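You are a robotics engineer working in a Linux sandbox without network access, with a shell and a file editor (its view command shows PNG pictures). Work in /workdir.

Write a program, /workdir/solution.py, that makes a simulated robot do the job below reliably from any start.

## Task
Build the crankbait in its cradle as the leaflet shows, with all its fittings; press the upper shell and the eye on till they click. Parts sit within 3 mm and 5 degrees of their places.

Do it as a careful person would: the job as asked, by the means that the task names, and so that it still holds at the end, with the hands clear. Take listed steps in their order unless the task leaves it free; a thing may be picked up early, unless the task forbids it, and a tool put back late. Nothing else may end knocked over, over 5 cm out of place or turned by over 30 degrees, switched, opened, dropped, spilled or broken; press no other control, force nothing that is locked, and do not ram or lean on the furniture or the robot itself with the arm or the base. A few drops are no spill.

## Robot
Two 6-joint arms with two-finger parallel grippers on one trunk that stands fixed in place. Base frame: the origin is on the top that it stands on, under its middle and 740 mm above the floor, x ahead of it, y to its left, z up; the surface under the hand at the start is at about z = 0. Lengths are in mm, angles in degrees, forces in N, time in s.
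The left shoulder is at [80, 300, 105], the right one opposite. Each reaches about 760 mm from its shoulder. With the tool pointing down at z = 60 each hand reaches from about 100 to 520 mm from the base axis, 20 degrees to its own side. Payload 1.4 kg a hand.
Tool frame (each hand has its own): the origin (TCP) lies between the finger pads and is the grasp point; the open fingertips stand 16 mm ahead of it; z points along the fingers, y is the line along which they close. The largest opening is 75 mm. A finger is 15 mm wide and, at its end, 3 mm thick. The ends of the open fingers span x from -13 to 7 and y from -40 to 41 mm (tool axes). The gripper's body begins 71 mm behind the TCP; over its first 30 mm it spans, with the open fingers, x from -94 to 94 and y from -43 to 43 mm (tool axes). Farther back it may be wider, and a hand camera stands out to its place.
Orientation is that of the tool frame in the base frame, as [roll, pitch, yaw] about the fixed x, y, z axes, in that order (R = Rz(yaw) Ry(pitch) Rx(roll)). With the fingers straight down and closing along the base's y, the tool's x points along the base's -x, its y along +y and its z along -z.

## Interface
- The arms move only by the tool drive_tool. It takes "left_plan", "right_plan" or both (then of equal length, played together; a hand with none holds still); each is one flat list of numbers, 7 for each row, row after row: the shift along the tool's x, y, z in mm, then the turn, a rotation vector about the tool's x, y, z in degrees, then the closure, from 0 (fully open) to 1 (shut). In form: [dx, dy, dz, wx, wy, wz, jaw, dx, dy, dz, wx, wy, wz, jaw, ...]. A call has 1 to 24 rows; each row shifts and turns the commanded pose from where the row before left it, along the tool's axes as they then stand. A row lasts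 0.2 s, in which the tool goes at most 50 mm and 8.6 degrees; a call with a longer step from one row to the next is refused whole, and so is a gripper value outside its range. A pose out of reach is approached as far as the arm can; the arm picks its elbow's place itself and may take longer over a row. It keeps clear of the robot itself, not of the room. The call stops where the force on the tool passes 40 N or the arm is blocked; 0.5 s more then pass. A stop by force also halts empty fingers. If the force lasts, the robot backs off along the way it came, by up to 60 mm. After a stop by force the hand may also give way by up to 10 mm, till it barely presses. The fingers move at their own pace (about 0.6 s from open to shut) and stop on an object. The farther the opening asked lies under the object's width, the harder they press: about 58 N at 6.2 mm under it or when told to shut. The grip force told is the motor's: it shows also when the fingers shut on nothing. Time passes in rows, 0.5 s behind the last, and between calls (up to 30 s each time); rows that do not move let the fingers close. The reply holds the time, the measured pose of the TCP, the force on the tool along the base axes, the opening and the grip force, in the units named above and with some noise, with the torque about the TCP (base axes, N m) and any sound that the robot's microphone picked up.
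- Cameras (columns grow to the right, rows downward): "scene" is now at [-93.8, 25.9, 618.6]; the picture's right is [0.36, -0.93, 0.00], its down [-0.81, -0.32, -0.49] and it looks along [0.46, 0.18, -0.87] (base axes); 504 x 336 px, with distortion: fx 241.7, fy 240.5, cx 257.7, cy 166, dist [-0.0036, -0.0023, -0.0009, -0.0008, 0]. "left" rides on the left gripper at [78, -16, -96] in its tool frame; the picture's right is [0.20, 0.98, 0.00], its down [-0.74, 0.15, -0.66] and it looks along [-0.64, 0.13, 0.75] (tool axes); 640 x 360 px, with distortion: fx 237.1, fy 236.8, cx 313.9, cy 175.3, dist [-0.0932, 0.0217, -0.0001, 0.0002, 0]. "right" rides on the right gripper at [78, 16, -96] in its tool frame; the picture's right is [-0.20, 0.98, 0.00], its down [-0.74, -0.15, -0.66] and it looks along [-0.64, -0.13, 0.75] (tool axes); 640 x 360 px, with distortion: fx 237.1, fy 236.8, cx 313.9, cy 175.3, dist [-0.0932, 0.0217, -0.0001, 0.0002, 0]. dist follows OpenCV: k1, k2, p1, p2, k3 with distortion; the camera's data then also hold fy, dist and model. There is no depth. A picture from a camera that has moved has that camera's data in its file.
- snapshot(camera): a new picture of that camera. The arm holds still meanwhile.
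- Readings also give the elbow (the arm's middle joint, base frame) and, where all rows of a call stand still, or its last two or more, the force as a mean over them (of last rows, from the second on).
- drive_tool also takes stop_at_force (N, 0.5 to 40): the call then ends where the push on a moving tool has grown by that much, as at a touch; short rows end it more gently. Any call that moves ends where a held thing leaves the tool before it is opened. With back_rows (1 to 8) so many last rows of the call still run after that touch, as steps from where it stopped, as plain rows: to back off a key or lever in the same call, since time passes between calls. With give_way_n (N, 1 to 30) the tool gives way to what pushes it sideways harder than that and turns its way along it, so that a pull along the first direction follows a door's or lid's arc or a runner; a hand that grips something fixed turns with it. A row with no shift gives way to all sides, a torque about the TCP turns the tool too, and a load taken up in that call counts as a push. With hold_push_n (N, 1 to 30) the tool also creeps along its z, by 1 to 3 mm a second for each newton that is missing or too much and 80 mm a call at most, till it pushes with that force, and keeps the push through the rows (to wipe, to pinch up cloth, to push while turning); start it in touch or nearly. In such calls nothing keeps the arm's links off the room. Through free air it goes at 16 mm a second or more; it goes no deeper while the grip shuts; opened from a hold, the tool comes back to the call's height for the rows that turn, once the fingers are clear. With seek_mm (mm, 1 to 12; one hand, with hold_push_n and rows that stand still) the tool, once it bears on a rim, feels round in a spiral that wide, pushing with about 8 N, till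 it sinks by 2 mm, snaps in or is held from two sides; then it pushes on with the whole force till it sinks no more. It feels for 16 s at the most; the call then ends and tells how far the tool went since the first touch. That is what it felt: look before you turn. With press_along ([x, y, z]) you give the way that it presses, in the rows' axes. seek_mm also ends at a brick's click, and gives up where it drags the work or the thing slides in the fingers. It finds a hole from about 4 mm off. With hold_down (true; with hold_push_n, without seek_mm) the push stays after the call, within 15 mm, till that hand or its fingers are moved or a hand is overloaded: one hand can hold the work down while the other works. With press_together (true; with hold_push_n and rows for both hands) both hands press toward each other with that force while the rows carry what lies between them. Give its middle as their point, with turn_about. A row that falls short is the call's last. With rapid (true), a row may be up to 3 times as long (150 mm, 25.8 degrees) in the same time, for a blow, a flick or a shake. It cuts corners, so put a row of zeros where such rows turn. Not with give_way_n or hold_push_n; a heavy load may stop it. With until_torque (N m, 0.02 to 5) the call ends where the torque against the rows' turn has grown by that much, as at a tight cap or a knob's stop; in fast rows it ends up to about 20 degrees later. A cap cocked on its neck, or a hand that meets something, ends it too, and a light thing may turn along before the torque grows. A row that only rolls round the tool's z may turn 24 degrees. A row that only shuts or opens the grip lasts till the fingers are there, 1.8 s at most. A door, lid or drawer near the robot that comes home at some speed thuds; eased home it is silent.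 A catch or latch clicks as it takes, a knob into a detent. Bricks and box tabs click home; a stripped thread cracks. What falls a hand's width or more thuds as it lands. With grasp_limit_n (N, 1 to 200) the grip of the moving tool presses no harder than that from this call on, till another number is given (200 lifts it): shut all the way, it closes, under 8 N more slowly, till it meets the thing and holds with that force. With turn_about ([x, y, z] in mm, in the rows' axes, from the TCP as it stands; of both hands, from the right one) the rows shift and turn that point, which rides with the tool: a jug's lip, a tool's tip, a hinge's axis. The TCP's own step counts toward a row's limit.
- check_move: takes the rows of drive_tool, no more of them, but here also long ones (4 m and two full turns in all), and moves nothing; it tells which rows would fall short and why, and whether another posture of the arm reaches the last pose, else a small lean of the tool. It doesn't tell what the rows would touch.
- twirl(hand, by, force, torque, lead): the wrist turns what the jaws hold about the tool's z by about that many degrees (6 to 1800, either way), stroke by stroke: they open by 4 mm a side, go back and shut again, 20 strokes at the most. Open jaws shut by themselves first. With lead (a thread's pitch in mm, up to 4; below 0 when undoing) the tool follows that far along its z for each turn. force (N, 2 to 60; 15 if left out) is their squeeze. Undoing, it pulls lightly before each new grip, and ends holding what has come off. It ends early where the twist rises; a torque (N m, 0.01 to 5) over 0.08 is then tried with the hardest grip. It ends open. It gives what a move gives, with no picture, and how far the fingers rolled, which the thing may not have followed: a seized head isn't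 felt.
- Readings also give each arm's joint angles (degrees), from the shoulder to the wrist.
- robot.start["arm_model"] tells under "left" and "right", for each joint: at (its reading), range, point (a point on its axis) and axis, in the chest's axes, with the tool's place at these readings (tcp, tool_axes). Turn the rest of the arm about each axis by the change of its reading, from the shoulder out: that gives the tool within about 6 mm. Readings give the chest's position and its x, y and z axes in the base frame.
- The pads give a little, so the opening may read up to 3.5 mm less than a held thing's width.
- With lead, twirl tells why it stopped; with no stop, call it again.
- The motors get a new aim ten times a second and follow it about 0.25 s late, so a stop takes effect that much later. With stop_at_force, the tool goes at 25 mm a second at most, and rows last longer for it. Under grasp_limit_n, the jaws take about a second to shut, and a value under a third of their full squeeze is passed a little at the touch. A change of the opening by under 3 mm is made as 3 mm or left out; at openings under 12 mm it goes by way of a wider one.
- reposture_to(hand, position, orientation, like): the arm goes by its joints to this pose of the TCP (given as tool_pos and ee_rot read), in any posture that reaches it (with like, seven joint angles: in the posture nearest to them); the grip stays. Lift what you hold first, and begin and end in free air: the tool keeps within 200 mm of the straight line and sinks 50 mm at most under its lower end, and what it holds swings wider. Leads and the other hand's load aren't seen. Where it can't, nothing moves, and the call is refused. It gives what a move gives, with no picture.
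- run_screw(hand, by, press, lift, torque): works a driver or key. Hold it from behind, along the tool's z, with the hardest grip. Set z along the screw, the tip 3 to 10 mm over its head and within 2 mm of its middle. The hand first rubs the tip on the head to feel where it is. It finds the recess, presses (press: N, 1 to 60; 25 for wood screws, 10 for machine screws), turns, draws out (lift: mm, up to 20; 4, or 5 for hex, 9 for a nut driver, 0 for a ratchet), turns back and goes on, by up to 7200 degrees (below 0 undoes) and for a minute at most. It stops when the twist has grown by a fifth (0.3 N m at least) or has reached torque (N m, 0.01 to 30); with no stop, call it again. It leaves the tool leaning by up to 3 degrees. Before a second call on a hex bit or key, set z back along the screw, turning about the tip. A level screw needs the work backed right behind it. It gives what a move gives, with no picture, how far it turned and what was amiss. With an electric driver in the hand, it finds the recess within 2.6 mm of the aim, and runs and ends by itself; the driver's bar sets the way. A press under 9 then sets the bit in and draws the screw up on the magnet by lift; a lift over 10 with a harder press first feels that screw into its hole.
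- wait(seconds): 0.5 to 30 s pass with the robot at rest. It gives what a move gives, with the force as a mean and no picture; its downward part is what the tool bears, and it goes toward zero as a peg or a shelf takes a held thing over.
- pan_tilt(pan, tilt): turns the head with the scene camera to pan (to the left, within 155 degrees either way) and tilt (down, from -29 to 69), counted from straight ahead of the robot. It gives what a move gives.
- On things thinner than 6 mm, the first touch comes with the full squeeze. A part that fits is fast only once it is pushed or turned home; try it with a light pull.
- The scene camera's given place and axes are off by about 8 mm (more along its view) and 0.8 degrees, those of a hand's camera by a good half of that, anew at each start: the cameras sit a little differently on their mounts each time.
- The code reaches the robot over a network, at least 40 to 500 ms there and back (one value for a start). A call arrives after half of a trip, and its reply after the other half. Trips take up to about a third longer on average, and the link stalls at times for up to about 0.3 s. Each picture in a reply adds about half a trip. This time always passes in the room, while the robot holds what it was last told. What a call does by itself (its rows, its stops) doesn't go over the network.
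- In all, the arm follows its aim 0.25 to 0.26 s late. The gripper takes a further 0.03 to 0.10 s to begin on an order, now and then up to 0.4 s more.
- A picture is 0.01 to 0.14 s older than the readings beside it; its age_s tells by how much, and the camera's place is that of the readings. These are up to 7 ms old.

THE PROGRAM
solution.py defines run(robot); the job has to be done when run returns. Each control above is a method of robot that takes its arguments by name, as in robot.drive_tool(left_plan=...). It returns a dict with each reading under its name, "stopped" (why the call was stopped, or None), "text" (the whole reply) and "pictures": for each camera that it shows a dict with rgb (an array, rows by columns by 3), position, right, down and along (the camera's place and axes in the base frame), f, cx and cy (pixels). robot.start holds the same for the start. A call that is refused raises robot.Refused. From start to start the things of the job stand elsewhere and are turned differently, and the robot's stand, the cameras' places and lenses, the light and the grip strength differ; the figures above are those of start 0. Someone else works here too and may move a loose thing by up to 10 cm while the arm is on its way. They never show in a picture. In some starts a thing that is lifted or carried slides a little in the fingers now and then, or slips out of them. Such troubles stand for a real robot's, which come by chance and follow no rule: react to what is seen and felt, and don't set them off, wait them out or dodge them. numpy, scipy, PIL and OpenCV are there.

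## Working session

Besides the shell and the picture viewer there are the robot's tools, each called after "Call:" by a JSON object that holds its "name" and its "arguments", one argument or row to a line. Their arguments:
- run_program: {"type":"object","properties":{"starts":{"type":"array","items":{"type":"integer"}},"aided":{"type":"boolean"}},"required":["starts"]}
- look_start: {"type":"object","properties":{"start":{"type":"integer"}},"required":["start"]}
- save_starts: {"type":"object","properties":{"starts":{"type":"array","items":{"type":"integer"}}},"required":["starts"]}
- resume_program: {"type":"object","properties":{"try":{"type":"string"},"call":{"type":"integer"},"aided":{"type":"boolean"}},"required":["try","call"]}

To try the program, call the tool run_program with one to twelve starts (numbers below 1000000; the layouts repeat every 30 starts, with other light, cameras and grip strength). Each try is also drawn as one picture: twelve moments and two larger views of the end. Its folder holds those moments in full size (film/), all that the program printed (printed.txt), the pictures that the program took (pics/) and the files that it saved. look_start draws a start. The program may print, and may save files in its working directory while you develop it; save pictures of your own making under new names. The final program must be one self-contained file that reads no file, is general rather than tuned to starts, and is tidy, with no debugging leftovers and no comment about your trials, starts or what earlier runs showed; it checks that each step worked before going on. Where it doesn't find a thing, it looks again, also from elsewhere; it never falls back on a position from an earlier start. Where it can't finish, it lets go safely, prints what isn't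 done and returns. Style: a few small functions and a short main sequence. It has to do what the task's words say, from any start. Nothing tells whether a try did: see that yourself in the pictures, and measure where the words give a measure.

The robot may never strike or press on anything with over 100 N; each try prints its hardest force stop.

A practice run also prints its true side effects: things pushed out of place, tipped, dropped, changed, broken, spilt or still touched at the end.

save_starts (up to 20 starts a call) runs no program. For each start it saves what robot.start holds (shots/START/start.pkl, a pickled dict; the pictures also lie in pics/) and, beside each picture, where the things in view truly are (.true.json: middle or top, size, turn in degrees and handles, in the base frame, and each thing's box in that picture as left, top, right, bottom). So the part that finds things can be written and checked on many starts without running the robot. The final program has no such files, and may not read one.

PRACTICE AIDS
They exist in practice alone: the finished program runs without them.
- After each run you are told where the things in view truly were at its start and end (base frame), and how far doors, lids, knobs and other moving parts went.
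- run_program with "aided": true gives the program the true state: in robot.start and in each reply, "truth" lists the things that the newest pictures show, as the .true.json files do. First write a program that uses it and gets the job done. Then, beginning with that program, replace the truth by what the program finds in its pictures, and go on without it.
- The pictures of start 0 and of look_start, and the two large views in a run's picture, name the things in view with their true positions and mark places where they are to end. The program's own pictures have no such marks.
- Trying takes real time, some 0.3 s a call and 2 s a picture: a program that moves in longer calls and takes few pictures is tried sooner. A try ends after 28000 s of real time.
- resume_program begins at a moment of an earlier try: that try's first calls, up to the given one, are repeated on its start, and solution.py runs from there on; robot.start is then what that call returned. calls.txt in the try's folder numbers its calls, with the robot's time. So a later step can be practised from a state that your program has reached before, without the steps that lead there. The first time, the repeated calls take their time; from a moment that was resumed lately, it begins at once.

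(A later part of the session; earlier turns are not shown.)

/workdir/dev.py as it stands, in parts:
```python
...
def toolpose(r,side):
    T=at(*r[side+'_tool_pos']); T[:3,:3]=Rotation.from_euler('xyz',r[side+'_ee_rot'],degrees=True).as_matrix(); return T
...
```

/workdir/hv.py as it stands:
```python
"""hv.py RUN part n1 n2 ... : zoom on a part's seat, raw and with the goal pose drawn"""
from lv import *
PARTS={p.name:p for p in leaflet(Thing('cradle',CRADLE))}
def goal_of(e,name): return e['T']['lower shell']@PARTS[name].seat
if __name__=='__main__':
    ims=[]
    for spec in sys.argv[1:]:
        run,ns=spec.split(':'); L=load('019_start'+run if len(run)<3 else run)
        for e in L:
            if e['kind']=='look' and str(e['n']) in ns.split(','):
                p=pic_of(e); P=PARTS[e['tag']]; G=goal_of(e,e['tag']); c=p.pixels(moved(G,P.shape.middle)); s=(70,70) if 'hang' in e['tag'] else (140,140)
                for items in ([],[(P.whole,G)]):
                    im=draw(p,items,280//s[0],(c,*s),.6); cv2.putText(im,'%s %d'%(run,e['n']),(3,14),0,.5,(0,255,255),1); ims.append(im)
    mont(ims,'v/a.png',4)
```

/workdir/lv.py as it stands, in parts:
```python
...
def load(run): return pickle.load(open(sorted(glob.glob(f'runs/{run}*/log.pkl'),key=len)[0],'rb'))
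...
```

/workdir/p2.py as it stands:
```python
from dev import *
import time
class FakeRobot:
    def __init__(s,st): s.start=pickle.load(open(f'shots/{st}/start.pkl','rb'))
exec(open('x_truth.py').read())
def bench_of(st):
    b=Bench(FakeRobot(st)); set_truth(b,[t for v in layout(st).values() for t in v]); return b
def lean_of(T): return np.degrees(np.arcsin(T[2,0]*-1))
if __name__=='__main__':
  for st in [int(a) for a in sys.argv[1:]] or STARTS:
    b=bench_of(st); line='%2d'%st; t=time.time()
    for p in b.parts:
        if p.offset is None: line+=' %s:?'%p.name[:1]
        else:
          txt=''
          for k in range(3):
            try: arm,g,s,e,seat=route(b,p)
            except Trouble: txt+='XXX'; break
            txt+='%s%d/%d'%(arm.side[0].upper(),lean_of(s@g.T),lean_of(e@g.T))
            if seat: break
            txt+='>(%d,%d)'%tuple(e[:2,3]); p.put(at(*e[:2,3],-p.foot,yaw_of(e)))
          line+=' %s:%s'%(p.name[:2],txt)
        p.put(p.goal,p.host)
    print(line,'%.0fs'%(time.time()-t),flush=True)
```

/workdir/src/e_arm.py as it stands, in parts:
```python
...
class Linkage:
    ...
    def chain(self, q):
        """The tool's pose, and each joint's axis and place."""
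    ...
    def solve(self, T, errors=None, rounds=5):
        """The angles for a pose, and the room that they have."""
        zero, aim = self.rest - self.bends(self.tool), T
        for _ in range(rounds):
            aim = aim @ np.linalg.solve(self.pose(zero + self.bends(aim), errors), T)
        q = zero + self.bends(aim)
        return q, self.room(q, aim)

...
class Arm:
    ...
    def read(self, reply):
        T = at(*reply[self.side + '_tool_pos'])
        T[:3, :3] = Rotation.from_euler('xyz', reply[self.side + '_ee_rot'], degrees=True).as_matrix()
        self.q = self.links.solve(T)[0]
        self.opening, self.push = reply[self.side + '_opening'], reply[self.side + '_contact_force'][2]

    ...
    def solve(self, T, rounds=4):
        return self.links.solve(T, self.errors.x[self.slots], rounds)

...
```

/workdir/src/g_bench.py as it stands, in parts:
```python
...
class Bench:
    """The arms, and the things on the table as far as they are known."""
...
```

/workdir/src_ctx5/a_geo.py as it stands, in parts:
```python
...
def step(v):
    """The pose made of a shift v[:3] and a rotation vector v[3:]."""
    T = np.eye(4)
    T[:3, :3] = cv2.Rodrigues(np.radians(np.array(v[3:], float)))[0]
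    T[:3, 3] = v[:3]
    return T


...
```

View /workdir/v/a.png

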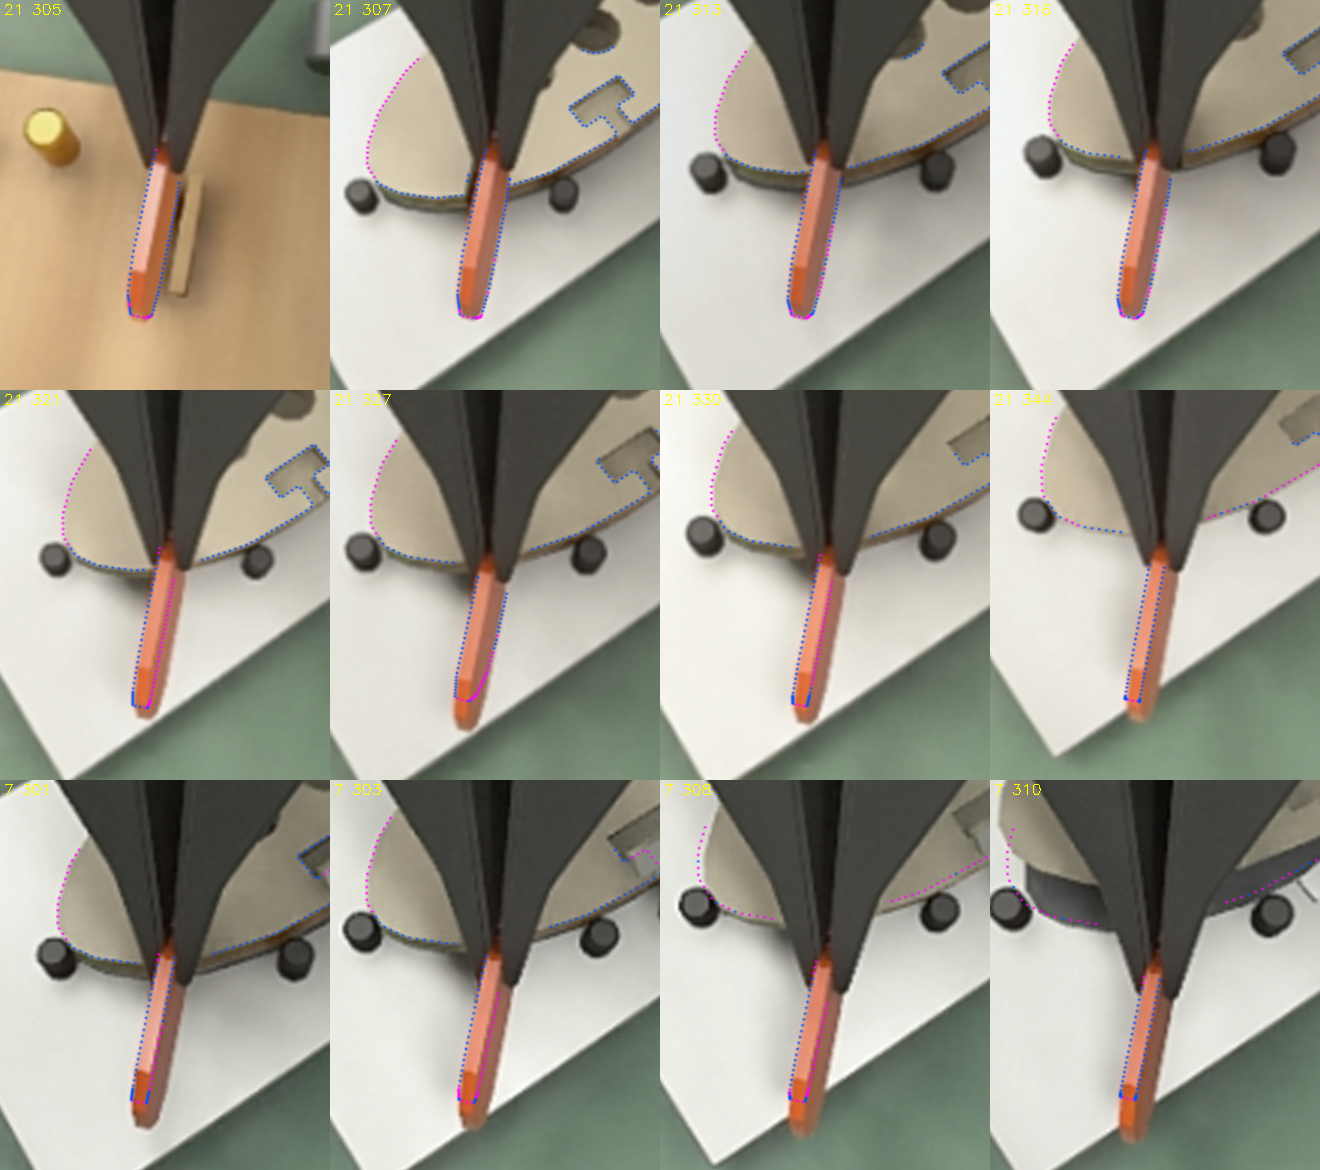

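```bash
cd /workdir; (python3 iv.py 21 470 520; echo 7; python3 iv.py 7 440 500 ) 2>&1 | sed 's/belief //; s/  */ /g' | head -50; python3 - <<'EOF'
import pickle,glob
for d in sorted(glob.glob('/workdir/runs/01[679]_start*/log.pkl')):
    L=pickle.load(open(d,'rb')); held=0;t=0;n=0;ev=[];was=False;t0=0
    for e in L:
        if e['kind']!='drive_tool': continue
        r=e['r']; h=any(r[s+'_grasp_force']>10 and r[s+'_opening']>1 for s in('left','right'))
        if was: held+=r['clock']-t0
        n+=h and not was
        if 'held thing left' in str(r['stopped']): ev.append((e['tag'],n,round(held),round(r['clock']-tp),r['left_tool_pos' if 'left_plan' in e['kw'] else 'right_tool_pos'][2]))
        if h and not was: tp=r['clock']
        was=h;t0=r['clock']
    print(d.split('/')[3],'picks',n,'held s',round(held),ev)
EOF
```

```text
471 pick<advance l F0 [ 70.3 232. -9.7] rot [ 8. -5. 99.] | true [ 63. 234. -9.] y100 t8
473 track<pick l F-1 s0.89 [ 68.3 232.2 23.7] rot [ 8. -5. 100.] | true [ 63. 235. 24.] y100 t8
477 view<examine l F0 c s0.88 [ 67.6 137.4 -19. ] rot [ 4. -6. 63.] | true [ 68. 187. -15.] y74 t7
479 view<examine l F-0 cbl s0.95 [ 71.1 186.6 -17.7] rot [ 8. -2. 73.] | true [ 68. 187. -15.] y74 t7
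482 refit<pick l F-0 s0.90 [ 72.6 186. -16.4] rot [ 8. -3. 73.] | true [ 68. 187. -15.] y74 t7
486 refit<pick l F-1 s0.90 [ 72.9 187.1 -16.1] rot [ 7. -3. 73.] | true [ 68. 187. -15.] y74 t7
490 pick<advance l F-0 [ 72.3 188.5 -15.7] rot [ 7. -3. 73.] | true [ 68. 187. -15.] y74 t7
492 track<pick l F0 s0.90 [ 72.4 188.4 21.5] rot [ 7. -3. 73.] | true [ 68. 188. 22.] y74 t7
494 track<insert l F-1 cbl s0.85 [ 0.8 1.3 42.6] rot [ 0. -1. 1.] | true [-0. 1. 43.] y2 t1
496 track<watch l F-1 cb s0.84 [-1.3 -0.9 15.3] rot [ 0. 0. -0.] | true [-2. -1. 16.] y1 t1
498 track<watch l F-0 cb s0.87 [ 0.9 -0. 14. ] rot [0. 0. 0.] | true [ 0. -0. 15.] y2 t1
500 track<watch l F-0 cb s0.87 [ 0.8 -0.6 14.5] rot [ 0. -0. 0.] | true [ 0. -1. 15.] y2 t1
503 track<watch l F-1 cb s0.87 [1.6 0.2 5.6] rot [-0. -0. 0.] | true [ 1. -0. 6.] y2 t1
505 track<watch l F2 cb s0.88 [ 1.1 -0.3 1.8] rot [-0. -0. -0.] | true [ 1. -0. 2.] y1 t1
509 view<examine l F-1 c s0.95 [ 0. -0. 0.] rot [0. 0. 0.] | true [ 1. -0. 2.] y1 t1
511 view<examine l F-1 b s0.92 [ 0.7 -0.1 0.7] rot [-3. -0. 0.] | true [ 1. -0. 2.] y1 t1
514 refit<pick l F-1 cb s0.94 [2. 0.5 0.2] rot [-1. -1. 0.] | true [ 1. -0. 2.] y1 t1
516 refit<pick l F-1 cb s0.94 [ 1.2 -0.1 1.3] rot [-1. -0. 0.] | true [ 1. -0. 2.] y1 t1
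519 pick<advance l F0 cb [ 1.2 -0.2 1.4] rot [-1. 0. -0.] | true [ 1. -0. 2.] y1 t1
7
440 track<watch l F-1 c s0.90 [ 0.2 -0.5 15.1] rot [-0. -0. 0.] | true [-3. -2. 16.] y0 t1
443 track<watch l F0 c s0.94 [0.3 0.1 6.2] rot [-0. -0. -0.] | true [-3. -1. 7.] y0 t1
445 track<watch l F4 c s0.93 [-0.3 0.5 5.6] rot [-0. 0. 0.] | true [-3. 0. 6.] y1 t1
449 view<examine l F1 c s0.94 [0. 0. 0.] rot [0. 0. 0.] | true [-3. -1. 6.] y1 t2
451 view<examine l F-1 c s0.91 [-0.6 -0.5 4.5] rot [2. 1. 1.] | true [-3. -1. 6.] y1 t2
454 press<<genexpr> l F0 cl [ 0.5 -0.1 4.6] rot [2. 1. 1.] | true [-3. -1. 6.] y1 t2
456 press<<genexpr> l F-0 cl [ 0.5 -0.1 4.6] rot [2. 1. 1.] | true [-3. -1. 6.] y1 t2
464 press<<genexpr> l F4 cl [ 0.5 -0.1 4.6] rot [2. 1. 1.] | true [-33. -4. 5.] y2 t4
468 press<<genexpr> l F18 cl [ 0.5 -0.1 4.6] rot [2. 1. 1.] | true [-33. -4. 5.] y3 t3
476 press<<genexpr> l F1 cl [ 0.5 -0.1 4.6] rot [2. 1. 1.] | true [-52. -16. 4.] y9 t7
480 press<<genexpr> l F8 cl [ 0.5 -0.1 4.6] rot [2. 1. 1.] | true [-43. -17. 2.] y12 t1
487 view<examine l F1 cb s0.43 [ 0.5 -0.1 4.6] rot [2. 1. 1.] | true [-28. -18. 2.] y7 t1
489 view<examine l F1 cb s0.35 [ 0.5 -0.1 4.6] rot [2. 1. 1.] | true [-28. -18. 2.] y7 t1
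491 view<examine l F0 cb s0.30 [ 0. -0. 0.] rot [ 0. 0. -0.] | true [-28. -18. 2.] y7 t1
493 view<examine l F-1 cbl s0.91 [-29.6 -17.1 0.6] rot [1. 1. 6.] | true [-28. -18. 2.] y7 t1
496 refit<pick l F1 cbl s0.93 [-29.1 -18. 0.2] rot [0. 1. 7.] | true [-28. -18. 2.] y7 t1
500 refit<pick l F22 cbl s0.92 [-29.8 -17.8 1.3] rot [-1. 1. 7.] | true [-27. -18. 2.] y7 t1
016_start3 picks 16 held s 851 [('hanger 1', 13, 792, 4, 52.6), ('hanger 1', 15, 832, 49, 22.1)]
016_start9 picks 11 held s 730 []
017_start0 picks 2 held s 74 []
017_start1 picks 3 held s 101 []
017_start10 picks 1 held s 81 []
017_start2 picks 1 held s 33 []
017_start4 picks 4 held s 146 []
017_start5 picks 5 held s 157 []
017_start6 picks 2 held s 67 []
017_start7 picks 12 held s 390 []
019_start0 picks 14 held s 692 []
019_start1 picks 10 held s 369 [('lower shell', 7, 274, 32, 54.0), ('lower shell', 8, 285, 11, 89.1)]
019_start13 picks 7 held s 519 [('hanger 1', 6, 306, 30, 37.9)]
019_start15 picks 12 held s 382 [('lower shell', 6, 175, 12, 83.5), ('lower shell', 10, 306, 11, 87.9)]
019_start17 picks 8 held s 401 []
019_start2 picks 1 held s 66 []
019_start21 picks 11 held s 530 [('upper shell', 9, 480, 8, 80.6)]
019_start5 picks 2 held s 88 []
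019_start7 picks 7 held s 838 []
```

```bash
cd /workdir; python3 - <<'EOF'
from hv import *
for e in load('019_start7'):
    if e['kind']=='drive_tool' and 454<=e['n']<=482:
        r=e['r']; print(e['n'],len(e['kw']['left_plan'])//7 if 'left_plan' in e['kw'] else 'R',{k:np.round(v,2).tolist() for k,v in e['kw'].items() if 'plan' not in k},r['clock'],r['left_tool_pos'],r['left_ee_rot'],r['left_contact_force'],r['stopped'],[l[:150] for l in r['text'].split('\n') if not l.startswith(('left','right','chest','head','clock'))])
EOF
```

```text
455 14 {} 1573.1 [263.6, 195.7, 64.8] [-176.3, -5.9, 104.1] [1.0, 0.1, -0.1] None []
457 5 {} 1576.9 [263.3, 196.3, 61.0] [-176.4, -5.8, 104.3] [0.0, 0.5, 3.0] None []
458 10 {'hold_push_n': 10, 'press_along': [-0.09, -0.0, 1.0]} 1580.2 [263.5, 196.5, 60.0] [-176.6, -5.9, 104.3] [2.2, -0.9, 11.1] None []
459 10 {'hold_push_n': 20, 'press_along': [-0.09, -0.0, 1.0]} 1583.6 [263.7, 196.7, 59.5] [-177.4, -5.6, 104.4] [0.3, -2.6, 20.1] None []
460 10 {'hold_push_n': 30, 'press_along': [-0.08, -0.02, 1.0]} 1586.9 [262.2, 197.6, 57.3] [-177.9, -6.2, 104.3] [-2.0, -4.0, 30.0] None []
461 7 {} 1589.6 [263.4, 196.3, 60.6] [-177.3, -5.3, 104.4] [-2.2, 0.7, 2.9] None []
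462 1 {'grasp_limit_n': 30} 1591.4 [263.4, 196.3, 60.7] [-177.3, -5.3, 104.4] [-1.4, 0.9, 2.1] None []
463 2 {} 1593.2 [229.8, 193.2, 60.2] [-176.6, -5.1, 104.2] [3.6, -1.3, 3.9] None []
465 13 {} 1598.7 [229.3, 194.7, 57.7] [-178.3, -4.8, 104.9] [0.6, -1.7, 24.6] None []
466 13 {} 1602.6 [230.0, 192.9, 59.2] [-178.5, -4.9, 104.5] [1.8, -1.6, 19.8] None []
467 13 {} 1606.5 [229.7, 193.1, 59.3] [-178.5, -4.9, 104.7] [1.7, -0.6, 17.8] None []
469 7 {} 1610.7 [229.5, 193.3, 59.1] [-178.3, -5.1, 104.8] [2.9, -0.8, 23.7] None []
470 10 {'hold_push_n': 10, 'press_along': [-0.07, -0.04, 1.0]} 1614.0 [229.4, 193.9, 59.7] [-177.9, -5.0, 104.9] [1.1, 0.5, 12.4] None []
471 10 {'hold_push_n': 20, 'press_along': [-0.07, -0.03, 1.0]} 1617.3 [229.5, 193.1, 59.1] [-177.9, -4.9, 104.8] [3.2, -1.0, 21.5] None []
472 10 {'hold_push_n': 30, 'press_along': [-0.07, -0.03, 1.0]} 1620.7 [227.5, 194.2, 56.6] [-177.9, -5.4, 104.7] [3.6, -1.3, 30.1] None []
473 7 {} 1623.4 [198.2, 185.5, 71.8] [-167.9, -4.2, 105.8] [-0.5, 0.5, 0.7] None []
474 1 {'grasp_limit_n': 30} 1625.0 [198.3, 185.8, 71.9] [-167.9, -4.2, 105.9] [-1.3, 0.8, -0.5] None []
475 3 {} 1627.0 [281.2, 183.4, 60.7] [-166.0, -3.6, 106.7] [-2.3, 1.3, 0.7] None []
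477 14 {} 1632.6 [280.4, 180.5, 56.3] [-166.0, -2.6, 107.8] [2.5, -1.8, 14.6] None []
478 15 {} 1637.0 [281.4, 180.8, 56.2] [-166.1, -2.7, 107.1] [-1.1, -2.2, 12.6] None []
479 15 {} 1641.3 [291.3, 184.1, 55.7] [-168.7, -2.7, 105.8] [-3.1, 1.2, 8.5] None []
481 11 {} 1646.4 [292.9, 183.6, 55.7] [-169.0, -2.9, 105.9] [-3.9, 0.6, 10.4] None []
482 10 {'hold_push_n': 10, 'press_along': [-0.04, 0.13, 0.99]} 1649.8 [292.9, 183.6, 55.5] [-169.1, -3.0, 105.9] [-2.6, -0.1, 11.9] None []
```

View /workdir/runs/019_start7/film.png

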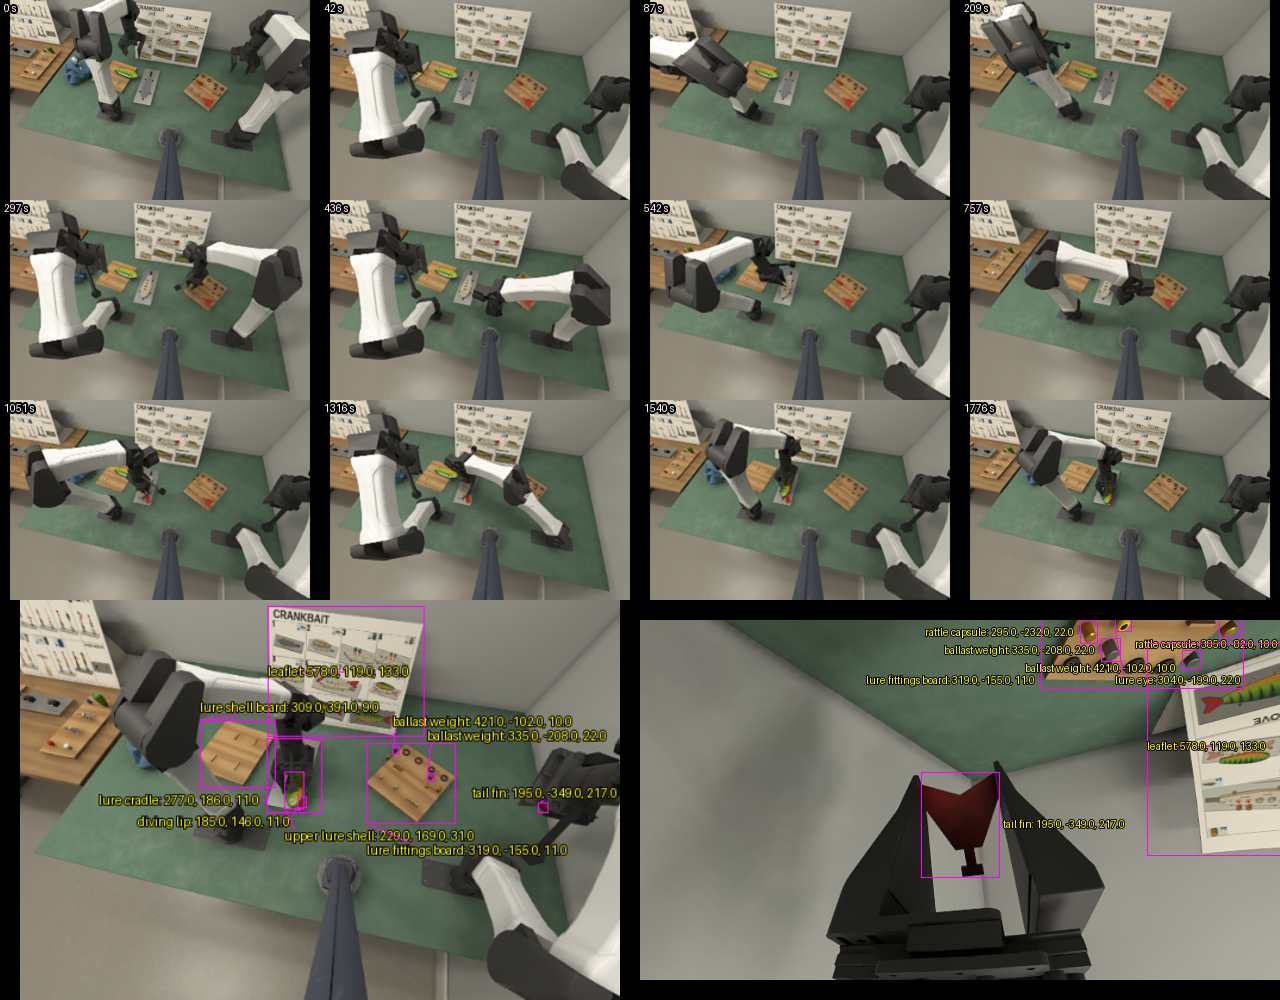

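```bash
cd /workdir; cat > kk.py <<'EOF'
from hv import *
from p2 import FakeRobot
np.set_printoptions(precision=3,linewidth=200)
def torque(links,q,r,side):
    T,axes,points=links.chain(q); F=np.array(r[side+'_contact_force']); M=np.array(r[side+'_moment'])
    return np.cross(axes,T[:3,3]-points)@F/1000+axes@M
for st in (0,1,13,15,7,21):
    L=load('019_start%d'%st); B=Bench(FakeRobot(st)); A={x.side:x for x in B.arms}
    X={s:[] for s in A}; C={s:toolpose(FakeRobot(st).start,s) for s in A}; ok={s:True for s in A}
    for e in L:
        if e['kind']!='drive_tool': continue
        s='left' if 'left_plan' in e['kw'] else 'right'; a=A[s]; r=e['r']; rows=np.reshape(e['kw'][s+'_plan'],(-1,7))
        for row in rows: C[s]=C[s]@step(row[:6])
        if r['stopped'] or 'hold_push_n' in e['kw'] or 'out of reach' in r['text']: ok[s]=False
        a.read(r)
        if ok[s]: X[s].append(np.r_[a.q-a.links.solve(C[s])[0],torque(a.links,a.q,r,s),a.q])
    for s in X:
        D=np.array(X[s]); 
        if len(D)<40: continue
        out=[]
        for j in range(6):
            M=np.c_[D[:,6+j],np.ones(len(D))]; c=np.linalg.lstsq(M,D[:,j],rcond=None)[0]; out.append((*c,np.std(D[:,j]),np.std(D[:,j]-M@c)))
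        out=np.array(out); print(st,s,len(D),'deg/Nm',out[:,0],'sd',out[:,2],'res',out[:,3])
EOF
python3 kk.py 2>&1 | head
```

```text
0 left 248 deg/Nm [ 0.279 -0.053  0.469 -0.186  0.597  0.906] sd [0.217 0.39  0.414 0.409 0.417 0.311] res [0.209 0.39  0.338 0.405 0.412 0.305]
0 right 67 deg/Nm [ 0.016 -0.318  0.202  0.21   0.278  1.032] sd [0.486 0.549 0.606 0.455 0.442 0.554] res [0.486 0.527 0.579 0.432 0.441 0.535]
1 right 118 deg/Nm [ 0.119 -0.442  0.303 -0.047  0.574  0.482] sd [0.201 0.542 0.419 0.317 0.421 0.281] res [0.2   0.525 0.364 0.316 0.418 0.279]
13 left 130 deg/Nm [0.346 0.303 0.414 0.034 0.373 0.908] sd [0.278 0.424 0.397 0.559 0.375 0.371] res [0.271 0.41  0.321 0.559 0.373 0.366]
13 right 74 deg/Nm [ 0.293 -0.649  0.339 -0.004 -0.394  1.173] sd [0.485 0.64  0.629 0.467 0.626 0.634] res [0.476 0.587 0.554 0.467 0.624 0.619]
15 left 101 deg/Nm [-0.012 -0.536  0.447 -0.384  0.721 -0.829] sd [0.185 0.45  0.414 0.457 0.39  0.366] res [0.185 0.428 0.31  0.43  0.383 0.362]
7 left 122 deg/Nm [ 0.099 -0.171  0.443  0.029  0.223  0.912] sd [0.192 0.473 0.469 0.558 0.356 0.283] res [0.191 0.471 0.391 0.557 0.355 0.273]
7 right 106 deg/Nm [ 0.016 -0.021  0.025  0.109  0.596  0.855] sd [0.429 0.624 1.139 0.698 0.37  0.474] res [0.429 0.624 1.139 0.693 0.363 0.462]
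21 left 198 deg/Nm [ 0.284 -0.142  0.432  0.016  0.482  0.704] sd [0.328 0.575 0.578 0.617 0.376 0.399] res [0.321 0.573 0.518 0.617 0.372 0.396]
21 right 55 deg/Nm [ 0.248 -0.359  0.154  0.166  1.458 -0.165] sd [0.888 0.586 0.548 0.437 0.589 0.791] res [0.885 0.57  0.535 0.426 0.568 0.79 ]
```

```bash
cd /workdir; ls runs/019_start0/pics | head -24 | tr '\n' ' '; head -14 runs/019_start0/calls.txt
```

```text
000_left.json 000_left.png 000_right.json 000_right.png 000_scene.json 000_scene.png 002_left.json 002_left.png 004_left.json 004_left.png 006_left.json 006_left.png 009_right.json 009_right.png 011_right.json 011_right.png 013_right.json 013_right.png 018_left.json 018_left.png 020_left.json 020_left.png 027_right.json 027_right.png 1 1.1 s drive_tool
2 1.3 s snapshot
3 2.5 s drive_tool
4 2.6 s snapshot
5 3.9 s drive_tool
6 4.0 s snapshot
7 5.5 s drive_tool
8 5.7 s snapshot
9 6.9 s drive_tool
10 7.1 s snapshot
11 8.3 s drive_tool
12 8.5 s snapshot
13 12.5 s drive_tool
14 17.9 s drive_tool
```

```bash
cd /workdir; python3 - <<'EOF'
s=open('rp.py').read()
s=s.replace("f=s.dir+'/pics/%03d_%s'%(s.n,camera)","f=s.files.pop(0)[:-5]").replace("s.cap=cap;","s.cap=cap; s.files=sorted(glob.glob(s.dir+'/pics/*.json'),key=lambda f:int(f.split('/')[-1].split('_')[0]))[3:];")
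open('rp.py','w').write(s)
EOF
python3 rp.py 019_start0 147 2>&1 | head -60
```

```text
21 rss 239 cpu 8
41 rss 310 cpu 19
61 rss 420 cpu 27
80 rss 544 cpu 61
101 rss 544 cpu 67
121 rss 544 cpu 76
at 139 wanted drive_tool
rss 549
        1    0.000   76.316 <string>:60(run)
        1    0.001   53.264 i_find.py:235(take_stock)
        8    0.000   25.372 i_find.py:130(spot)
      134    0.005   23.811 d_fit.py:203(locate)
        6    0.000   21.201 /workdir/rp.py:22(install)
        2    0.000   21.201 <string>:30(install)
        4    0.000   21.200 <string>:17(advance)
       30    0.170   17.891 h_plan.py:134(view)
       22    0.005   16.845 i_find.py:117(match)
       12    1.622   16.391 i_find.py:75(clues)
      224    0.530   16.266 d_fit.py:154(fit)
     1142    5.595   11.851 d_fit.py:90(within)
        4    0.001   11.776 i_find.py:212(landmark)
   262789   11.493   11.493 {method 'reduce' of 'numpy.ufunc' objects}
       51    0.002   10.623 g_bench.py:85(look)
        1    0.004    9.013 i_find.py:226(find_cradle)
        3    0.001    8.924 i_find.py:185(find)
     1630    0.169    8.918 d_fit.py:81(edges)
54689/45728    0.000    8.700 {built-in method builtins.sorted}
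      370    0.782    8.634 h_plan.py:31(effort)
       18    0.092    8.397 i_find.py:51(survey)
      573    0.006    8.393 d_fit.py:205(<genexpr>)
      439    1.128    8.387 d_fit.py:184(slide)
       24    0.387    8.315 i_find.py:26(chart)
       89    0.005    7.813 g_bench.py:69(sight)
        3    0.000    7.222 i_find.py:154(examine)
        3    0.001    7.085 j_skills.py:181(place)
     1110    1.354    6.712 d_fit.py:109(find_edges)
      200    6.380    6.380 {filter2D}
     3751    0.017    6.284 {method 'all' of 'numpy.ndarray' objects}
      107    1.013    6.138 g_bench.py:48(ground)
      196    0.030    5.268 g_bench.py:39(solid)
        3    0.001    5.108 j_skills.py:72(pick)
     1630    0.466    4.956 b_shape.py:77(edges)
     2179    3.469    4.876 g_bench.py:13(heap)
     1381    0.083    4.790 e_arm.py:118(solve)
      730    2.702    4.384 h_plan.py:24(sunk)
```

```bash
cd /workdir; wc -l src/*.py; cat mk.sh; cat src/a_geo.py src/b_shape.py src/c_models.py
```

```text
   80 src/a_geo.py
   98 src/b_shape.py
  129 src/c_models.py
  209 src/d_fit.py
  233 src/e_arm.py
  115 src/f_parts.py
   93 src/g_bench.py
  151 src/h_plan.py
  256 src/i_find.py
  221 src/j_skills.py
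   70 src/z_main.py
 1655 total
#!/bin/bash
# mk.sh exp.py : experiment build; mk.sh : final build
if [ -n "$1" ]; then cat src/[a-z]_*.py x_common.py "$@" > solution.py; else cat src/[a-z]_*.py > solution.py; fi
python3 -c "import ast;ast.parse(open('solution.py').read())"
python3 chk.py
"""Builds the crankbait in its cradle, in the order of the leaflet.

Every thing is found by fitting its drawn shape to the edges in a hand camera's
picture. The arms are steered by those fits, since their own readings are off by
more than the half millimetre of play that the fittings have.
Lengths are in mm, angles in degrees; poses are 4 x 4 matrices.
"""
import contextlib
import itertools

import cv2
import numpy as np
from scipy.linalg import block_diag
from scipy.ndimage import gaussian_filter1d
from scipy.spatial import ConvexHull
from scipy.spatial.transform import Rotation

norm = np.linalg.norm
UP = np.array([0., 0., 1.])


class Trouble(Exception):
    """A step did not work."""


# ---------------------------------------------------------------- poses

def step(v):
    """The pose made of a shift v[:3] and a rotation vector v[3:]."""
    T = np.eye(4)
    T[:3, :3] = cv2.Rodrigues(np.radians(np.array(v[3:], float)))[0]
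    T[:3, 3] = v[:3]
    return T


def unstep(T):
    return np.r_[T[:3, 3], Rotation.from_matrix(T[:3, :3]).as_rotvec(degrees=True)]


def at(x=0., y=0., z=0., yaw=0.):
    return step([x, y, z, 0, 0, yaw])


def turn(x=0., y=0., z=0.):
    return step([0, 0, 0, x, y, z])


def frame(axes, origin):
    u, _, vt = np.linalg.svd(np.array(axes, float).T)
    T = at(*origin)
    T[:3, :3] = u @ vt
    return T


def inv(T):
    R = np.eye(4)
    R[:3, :3] = T[:3, :3].T
    R[:3, 3] = -T[:3, 3] @ T[:3, :3]
    return R


def moved(T, points):
    return np.asarray(points, float) @ T[:3, :3].T + T[:3, 3]


def unit(v):
    return v / (norm(v, axis=-1, keepdims=True) + 1e-12)


def yaw_of(T):
    return np.degrees(np.arctan2(T[1, 0], T[0, 0]))


def tilt_of(T):
    return np.degrees(np.arccos(np.clip(T[2, 2], -1, 1)))


def wrap(angle):
    return (angle + 180) % 360 - 180


# ---------------------------------------------------------------- shapes

def level(outline, z):
    return np.c_[np.array(outline, float), np.full(len(outline), z)]


def closed(outline, z):
    return level([*outline, outline[0]], z)


def prism(outline, low, high):
    return np.vstack([level(outline, low), level(outline, high)])


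def box(x0, x1, y0, y1):
    return [(x0, y0), (x1, y0), (x1, y1), (x0, y1)]


def circle(x, y, radius, n=16):
    a = np.arange(n) * 2 * np.pi / n
    return np.c_[x + radius * np.cos(a), y + radius * np.sin(a)]


def lathe(*rings):
    return np.vstack([level(circle(0, 0, radius, 24), z) for radius, z in rings])


def along(starts, ends, gap):
    """Points about a gap apart on the given segments, with their directions."""
    count = np.maximum(1, np.round(norm(ends - starts, axis=1) / gap)).astype(int)
    k = np.repeat(np.arange(len(count)), count)
    part = (np.arange(len(k)) - (np.cumsum(count) - count)[k] + .5) / count[k]
    return starts[k] + part[:, None] * (ends - starts)[k], unit(ends - starts)[k]


class Shape:
    """Convex solids, and lines drawn on them.

    A tint is the change of colour across an edge, from the inside outward or
    from the left of a line to its right; all zero if it may be any. Supports
    are further solids whose own edges are not looked for. Loose and sunk are the
    shapes that show of it on the table and in its seat.
    """
    blur = 1

    def __init__(self, colour, solids, tint=None, lines=(), gap=1., supports=()):
        self.solids, self.supports = [np.array(s, float) for s in solids], list(supports)
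        self.faces = [np.unique(ConvexHull(s).equations.round(6), axis=0) for s in self.solids]
        self.balls = [(s.mean(0), norm(s - s.mean(0), axis=1).max()) for s in self.solids]
        self.colour, self.tint, self.gap, self.loose, self.sunk = colour, tint, gap, self, self
        inner = np.vstack([s.mean(0) + k * (s - s.mean(0)) for s in self.supports[:1] or self.solids for k in (.75, .45)])
        self.inner = inner[::len(inner) // 50 + 1]
        self.corners = np.vstack(self.solids + self.supports)
        self.middle, self.marks = (self.corners.min(0) + self.corners.max(0)) / 2, []
        for line, line_tint in lines:
            points, ways = along(line[:-1], line[1:], gap)
            self.marks.append((points, ways, np.tile(line_tint, (len(points), 1))))

    def hides(self, eye, points, margin=0., short=.6):
        """Which of the points have this shape between them and the eye."""
        hidden, rays = np.zeros(len(points), bool), points - eye
        length = norm(rays, axis=1)
        for faces, (centre, radius) in zip(self.faces, self.balls):
            toward = centre - eye
            near = toward @ toward - (rays @ toward / length) ** 2 < (radius + 2 * abs(margin)) ** 2
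            if near.any():
                rate = rays[near] @ faces[:, :3].T + 1e-9
                meet = (margin - faces[:, 3] - faces[:, :3] @ eye) / rate
                enter, leave = np.where(rate < 0, meet, 0).max(1), np.where(rate > 0, meet, np.inf).min(1)
                hidden[near] |= enter < np.minimum(leave, 1 - short / length[near])
        return hidden

    def facing(self, up):
        return self

    def edges(self, eye):
        """Points, directions and tints of the edges that show from the eye."""
        found = [(p[k], w[k], t[k]) for p, w, t in self.marks for k in [~self.hides(eye, p)]]
        for solid in self.solids if self.tint is not None else ():
            ahead = unit(solid.mean(0) - eye)
            side = unit(np.cross(ahead, [.31, .53, .79]))
            flat = (solid - eye) @ np.c_[side, np.cross(side, ahead)] / ((solid - eye) @ ahead)[:, None]
            rim = solid[cv2.convexHull(flat.astype(np.float32), returnPoints=False).ravel()]
            points, ways = along(rim, np.roll(rim, -1, 0), self.gap)
            outside = points + .3 * unit(np.cross(points - eye, ways))
            k = ~self.hides(eye, outside, short=-1000)
            found.append((points[k], ways[k], np.tile(self.tint, (k.sum(), 1))))
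        return [np.vstack(column) for column in zip(*found)]


class Steel(Shape):
    """A polished solid: its sides mirror the ground, and only what faces up shows grey, with a soft edge."""
    blur = 2

    def facing(self, up):
        heights = self.corners @ up
        return Shape(self.colour, [self.corners[heights > heights.max() - 4]], self.tint, gap=self.gap)


# ---------------------------------------------------------------- the things

ANY, LIGHTER, DARKER = (0, 0, 0), (1, 1, 1), (-1, -1, -1)
# A colour is a range of log(red / green) and of log(blue / green), both counted from the mat's.
MAT, WOOD = [(-.08, .075), (-.09, .06)], [(.3, .56), (-.36, -.02)]
GREY, CREAM, GREEN = [(.13, .28), (.1, .25)], [(.15, .3), (-.05, .09)], [(-.6, .5), (-1.6, -.38)]
BRASS, YELLOW = [(.1, .8), (-2, -.45)], [(.2, .65), (-2.5, -.5)]
ORANGE, RED = [(.5, 1.4), (-1.4, .05)], [(.75, 2), (-.22, .3)]
FLANK = np.array([(-80, 3), (-77, 8), (-70, 14.5), (-58, 21), (-42, 25.5), (-25, 27), (-5, 26.5),
                  (17, 23.6), (38, 19.6), (58, 15.2), (80, 10)])
OUTLINE = np.vstack([FLANK * (1, -1), FLANK[::-1]])
POCKETS = [(-30, 2, 7.6), (-7, 2, 7.6), (15, 4, 6.1), (36, 3, 6.1)]
RECESSES = [(-19, -16.9), (24, -12.4)]
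SLIT = at(-52.4, -9.3, 0, 225)
SOCKET = (-60.5, 4)
SLAB = prism(box(-90, 90, -100, 100), 0, 12)


def half_width(x):
    return np.interp(x, *FLANK.T)


def belly(x0, x1):
    return [(x, -half_width(x)) for x in (x0, *(x for x in FLANK[:, 0] if x0 < x < x1), x1)]


def lower_shell():
    """Origin in the middle of the flat face; x toward the tail, the belly at -y."""
    rim = [(-80, 3), *belly(-80, -63.5)], [*belly(-60.5, -21.5)]
    for (x, y), end in zip(RECESSES, (21.5, 80)):
        rim[1].extend((x + u, y + v) for u, v in [(-2.5, -3.5), (-8.5, -3.5), (-8.5, 3.5),
                                                  (8.5, 3.5), (8.5, -3.5), (2.5, -3.5)])
        rim[1].extend(belly(x + 2.5, end))
    tail = [(80, 3.5), (71.5, 3.5), (71.5, 7), (64.5, 7)]
    rim[1].extend([*np.array(tail) * (1, -1), *tail[::-1], *FLANK[::-1]])
    slit = moved(SLIT, level([(11, -1.75), (0, -1.75), (0, 1.75), (11, 1.75)], 0))
    lines = [level(r, 0) for r in rim] + [slit] + [closed(circle(*p)[::-1], 0) for p in POCKETS]
    pegs = [prism(circle(x, y, 2.5, 8), 0, 5) for x, y in [(-48, 11), (54, 0)]]
    return Shape(CREAM, [prism(OUTLINE, -14, 0), *pegs], lines=[(line, (-.6, -.6, -1)) for line in lines], gap=1.5)


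def upper_shell():
    """Origin in the middle of the flat face, which lies downward."""
    body = np.vstack([prism(OUTLINE, 0, 7.6), level(OUTLINE * (.996, .972), 11.5), level(OUTLINE * (.96, .885), 14)])
    lines = [(closed(circle(*SOCKET, 6.5, 24), 14), (-.5, 1, -.5))]
    for x in -28 + 18.1 * np.arange(6):
        y = .8 * half_width(x)
        lines += [(level([(x + 3, -6), (x + 1.9, 0), (x + 1.9 + .098 * y, y)], 14), (.3, 1, 0)),
                  (level([(x - 1 - .156 * y, y), (x - 1, 0), (x + 1.1, -6)], 14), (.3, 1, 0))]
    return Shape(GREEN, [body], ANY, lines, gap=2)


def cradle():
    """Origin on the table under the shell's middle."""
    pins = [prism(circle(x, y, 4, 12), 10, 18) for x, y in
            [(-84.5, 0), (-40, 30.5), (-40, -30.5), (48, 22.2), (48, -22.2)]]
    lines = [(closed(box(-112, 135.5, -49, 49), 10), (-1, 0, -.6)), (closed(OUTLINE, 10), ANY)]
    return Shape(GREY, [*pins, prism(box(80.7, 111, -5, 5), 10, 21)], LIGHTER, lines, 2.5,
                 [prism(box(-113, 137, -50, 50), 0, 10)])


def board():
    """The board of the fittings; origin on the table under its middle."""
    rings = [prism(circle(x, 70, radius, 24), 12.3, 16.4) for x, radius in [(-68, 12), (-22, 12), (24, 10.5), (68, 10.5)]]
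    rails = prism(box(-67, -37, 0, 12), 12, 18)
    return Shape(WOOD, rings, (1, .5, 0), [(closed(box(-89.5, 89.5, -99.5, 99.5), 11.7), (-1, 0, 0))], 2.5, [SLAB, rails])


def hanger():
    """Origin under the middle of the T head; the ring lies toward -y."""
    turns = np.radians(np.linspace(-19, -341, 18))
    ring = np.c_[6.1 * np.sin(turns), 6.1 * np.cos(turns) - 17.5]
    rim = [*ring, (2, -3), (8, -3), (8, 3), (-8, 3), (-8, -3), (-2, -3)]
    solids = [prism(p, 0, 2.5) for p in (box(-8, 8, -3, 3), box(-2, 2, -13, 0), ring)]
    lines = closed(rim, 2.5), closed(circle(0, -17.5, 3.5)[::-1], 2.5)
    return Shape(GREY, solids, lines=[(line, ANY) for line in lines], gap=.7)


def fin():
    """Origin under the front of the T head; the blade lies toward +x."""
    blades = [[(17, -side), (17, 8 * side), (45, 22 * side), (59, 22 * side), (49, 0)] for side in (1, -1)]
    return Shape(RED, [prism(p, 0, 3) for p in (box(0, 6, -6.5, 6.5), box(1, 18, -3, 3), *blades)], (-.28, 1, 0))


def lip():
    """Stands on edge; origin in the middle of the tab's end, the blade toward +x."""
    half = np.array([(15.3, 10.8), (21, 14), (40, 14), (46, 9.8), (48, 0)])
    plates = box(0, 17, -10.8, 10.8), [*half, *half * (1, -1)]
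    return Shape(ORANGE, [prism(p, -1.4, 1.4)[:, [0, 2, 1]] for p in plates], (-1, 1.2, -.3))


def eye():
    body = lathe((4.7, 0), (5.9, 2), (6, 4.5), (5.7, 7), (4.3, 8))
    return Shape(YELLOW, [body], (-.2, -.5, 1), [(closed(circle(0, 0, 3.3), 8), (1, 1, 0))], gap=.7)


def slug(radius, colour, tint):
    """A weight or rattle; origin in the middle of its foot."""
    rim = circle(0, 0, radius - 1.15, 24)
    ends = [(closed(rim, 20), (-.5, -.5, -1)), (closed(rim[::-1], 0), (-.5, -.5, -1))] if colour is GREY else []
    shape = Shape(colour, [lathe((radius - 1, 0), (radius, 1), (radius, 19), (radius - 1, 20))], tint, ends, .8)
    shape.loose = Steel(GREY, shape.solids, DARKER, gap=.8) if colour is GREY else shape
    shape.sunk = Shape(colour, [lathe((radius + .6, 10.5), (radius, 19), (radius - 1, 20))], tint, gap=.8)
    return shape


def fingers(opening):
    """The two fingers, in the tool frame."""
    cuts = [(16, 7, -4.5, 0, 0, 2.8), (-9, 6.4, -27, .8, 1.2, 7.7), (-30, 6.5, -47, 1.6, 2.4, 16.2)]
    solids = []
    for side in (1, -1):
        rings = [[(x, side * (opening / 2 + y), z) for x, y in [(near, a), (near, thick), (far, b), (far, b + 2)]]
                 for z, near, far, a, b, thick in cuts]
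        solids += [rings[0] + rings[1], rings[1] + rings[2]]
    return Shape(None, solids, ANY, gap=1.5)


def palm(opening):
    """What of the hand lies behind the fingers and may stand in a picture."""
    return Shape(None, [[(x, side * (opening / 2 + y), z) for z, far, thick in [(-29, -47, 17), (-46, -70, 30), (-75, -70, 30)]
                   for x in (9, far) for y in (0, thick)] for side in (1, -1)] + [prism(box(-94, 9, -50, 50), -100, -44)])


LOWER, UPPER, CRADLE, BOARD = lower_shell(), upper_shell(), cradle(), board()
RINGS = Shape(None, BOARD.solids, LIGHTER, gap=2)
HANGER, FIN, LIP, EYE = hanger(), fin(), lip(), eye()
WEIGHT, RATTLE = slug(6.9, GREY, LIGHTER), slug(5.5, BRASS, (-.25, 0, 1))
```

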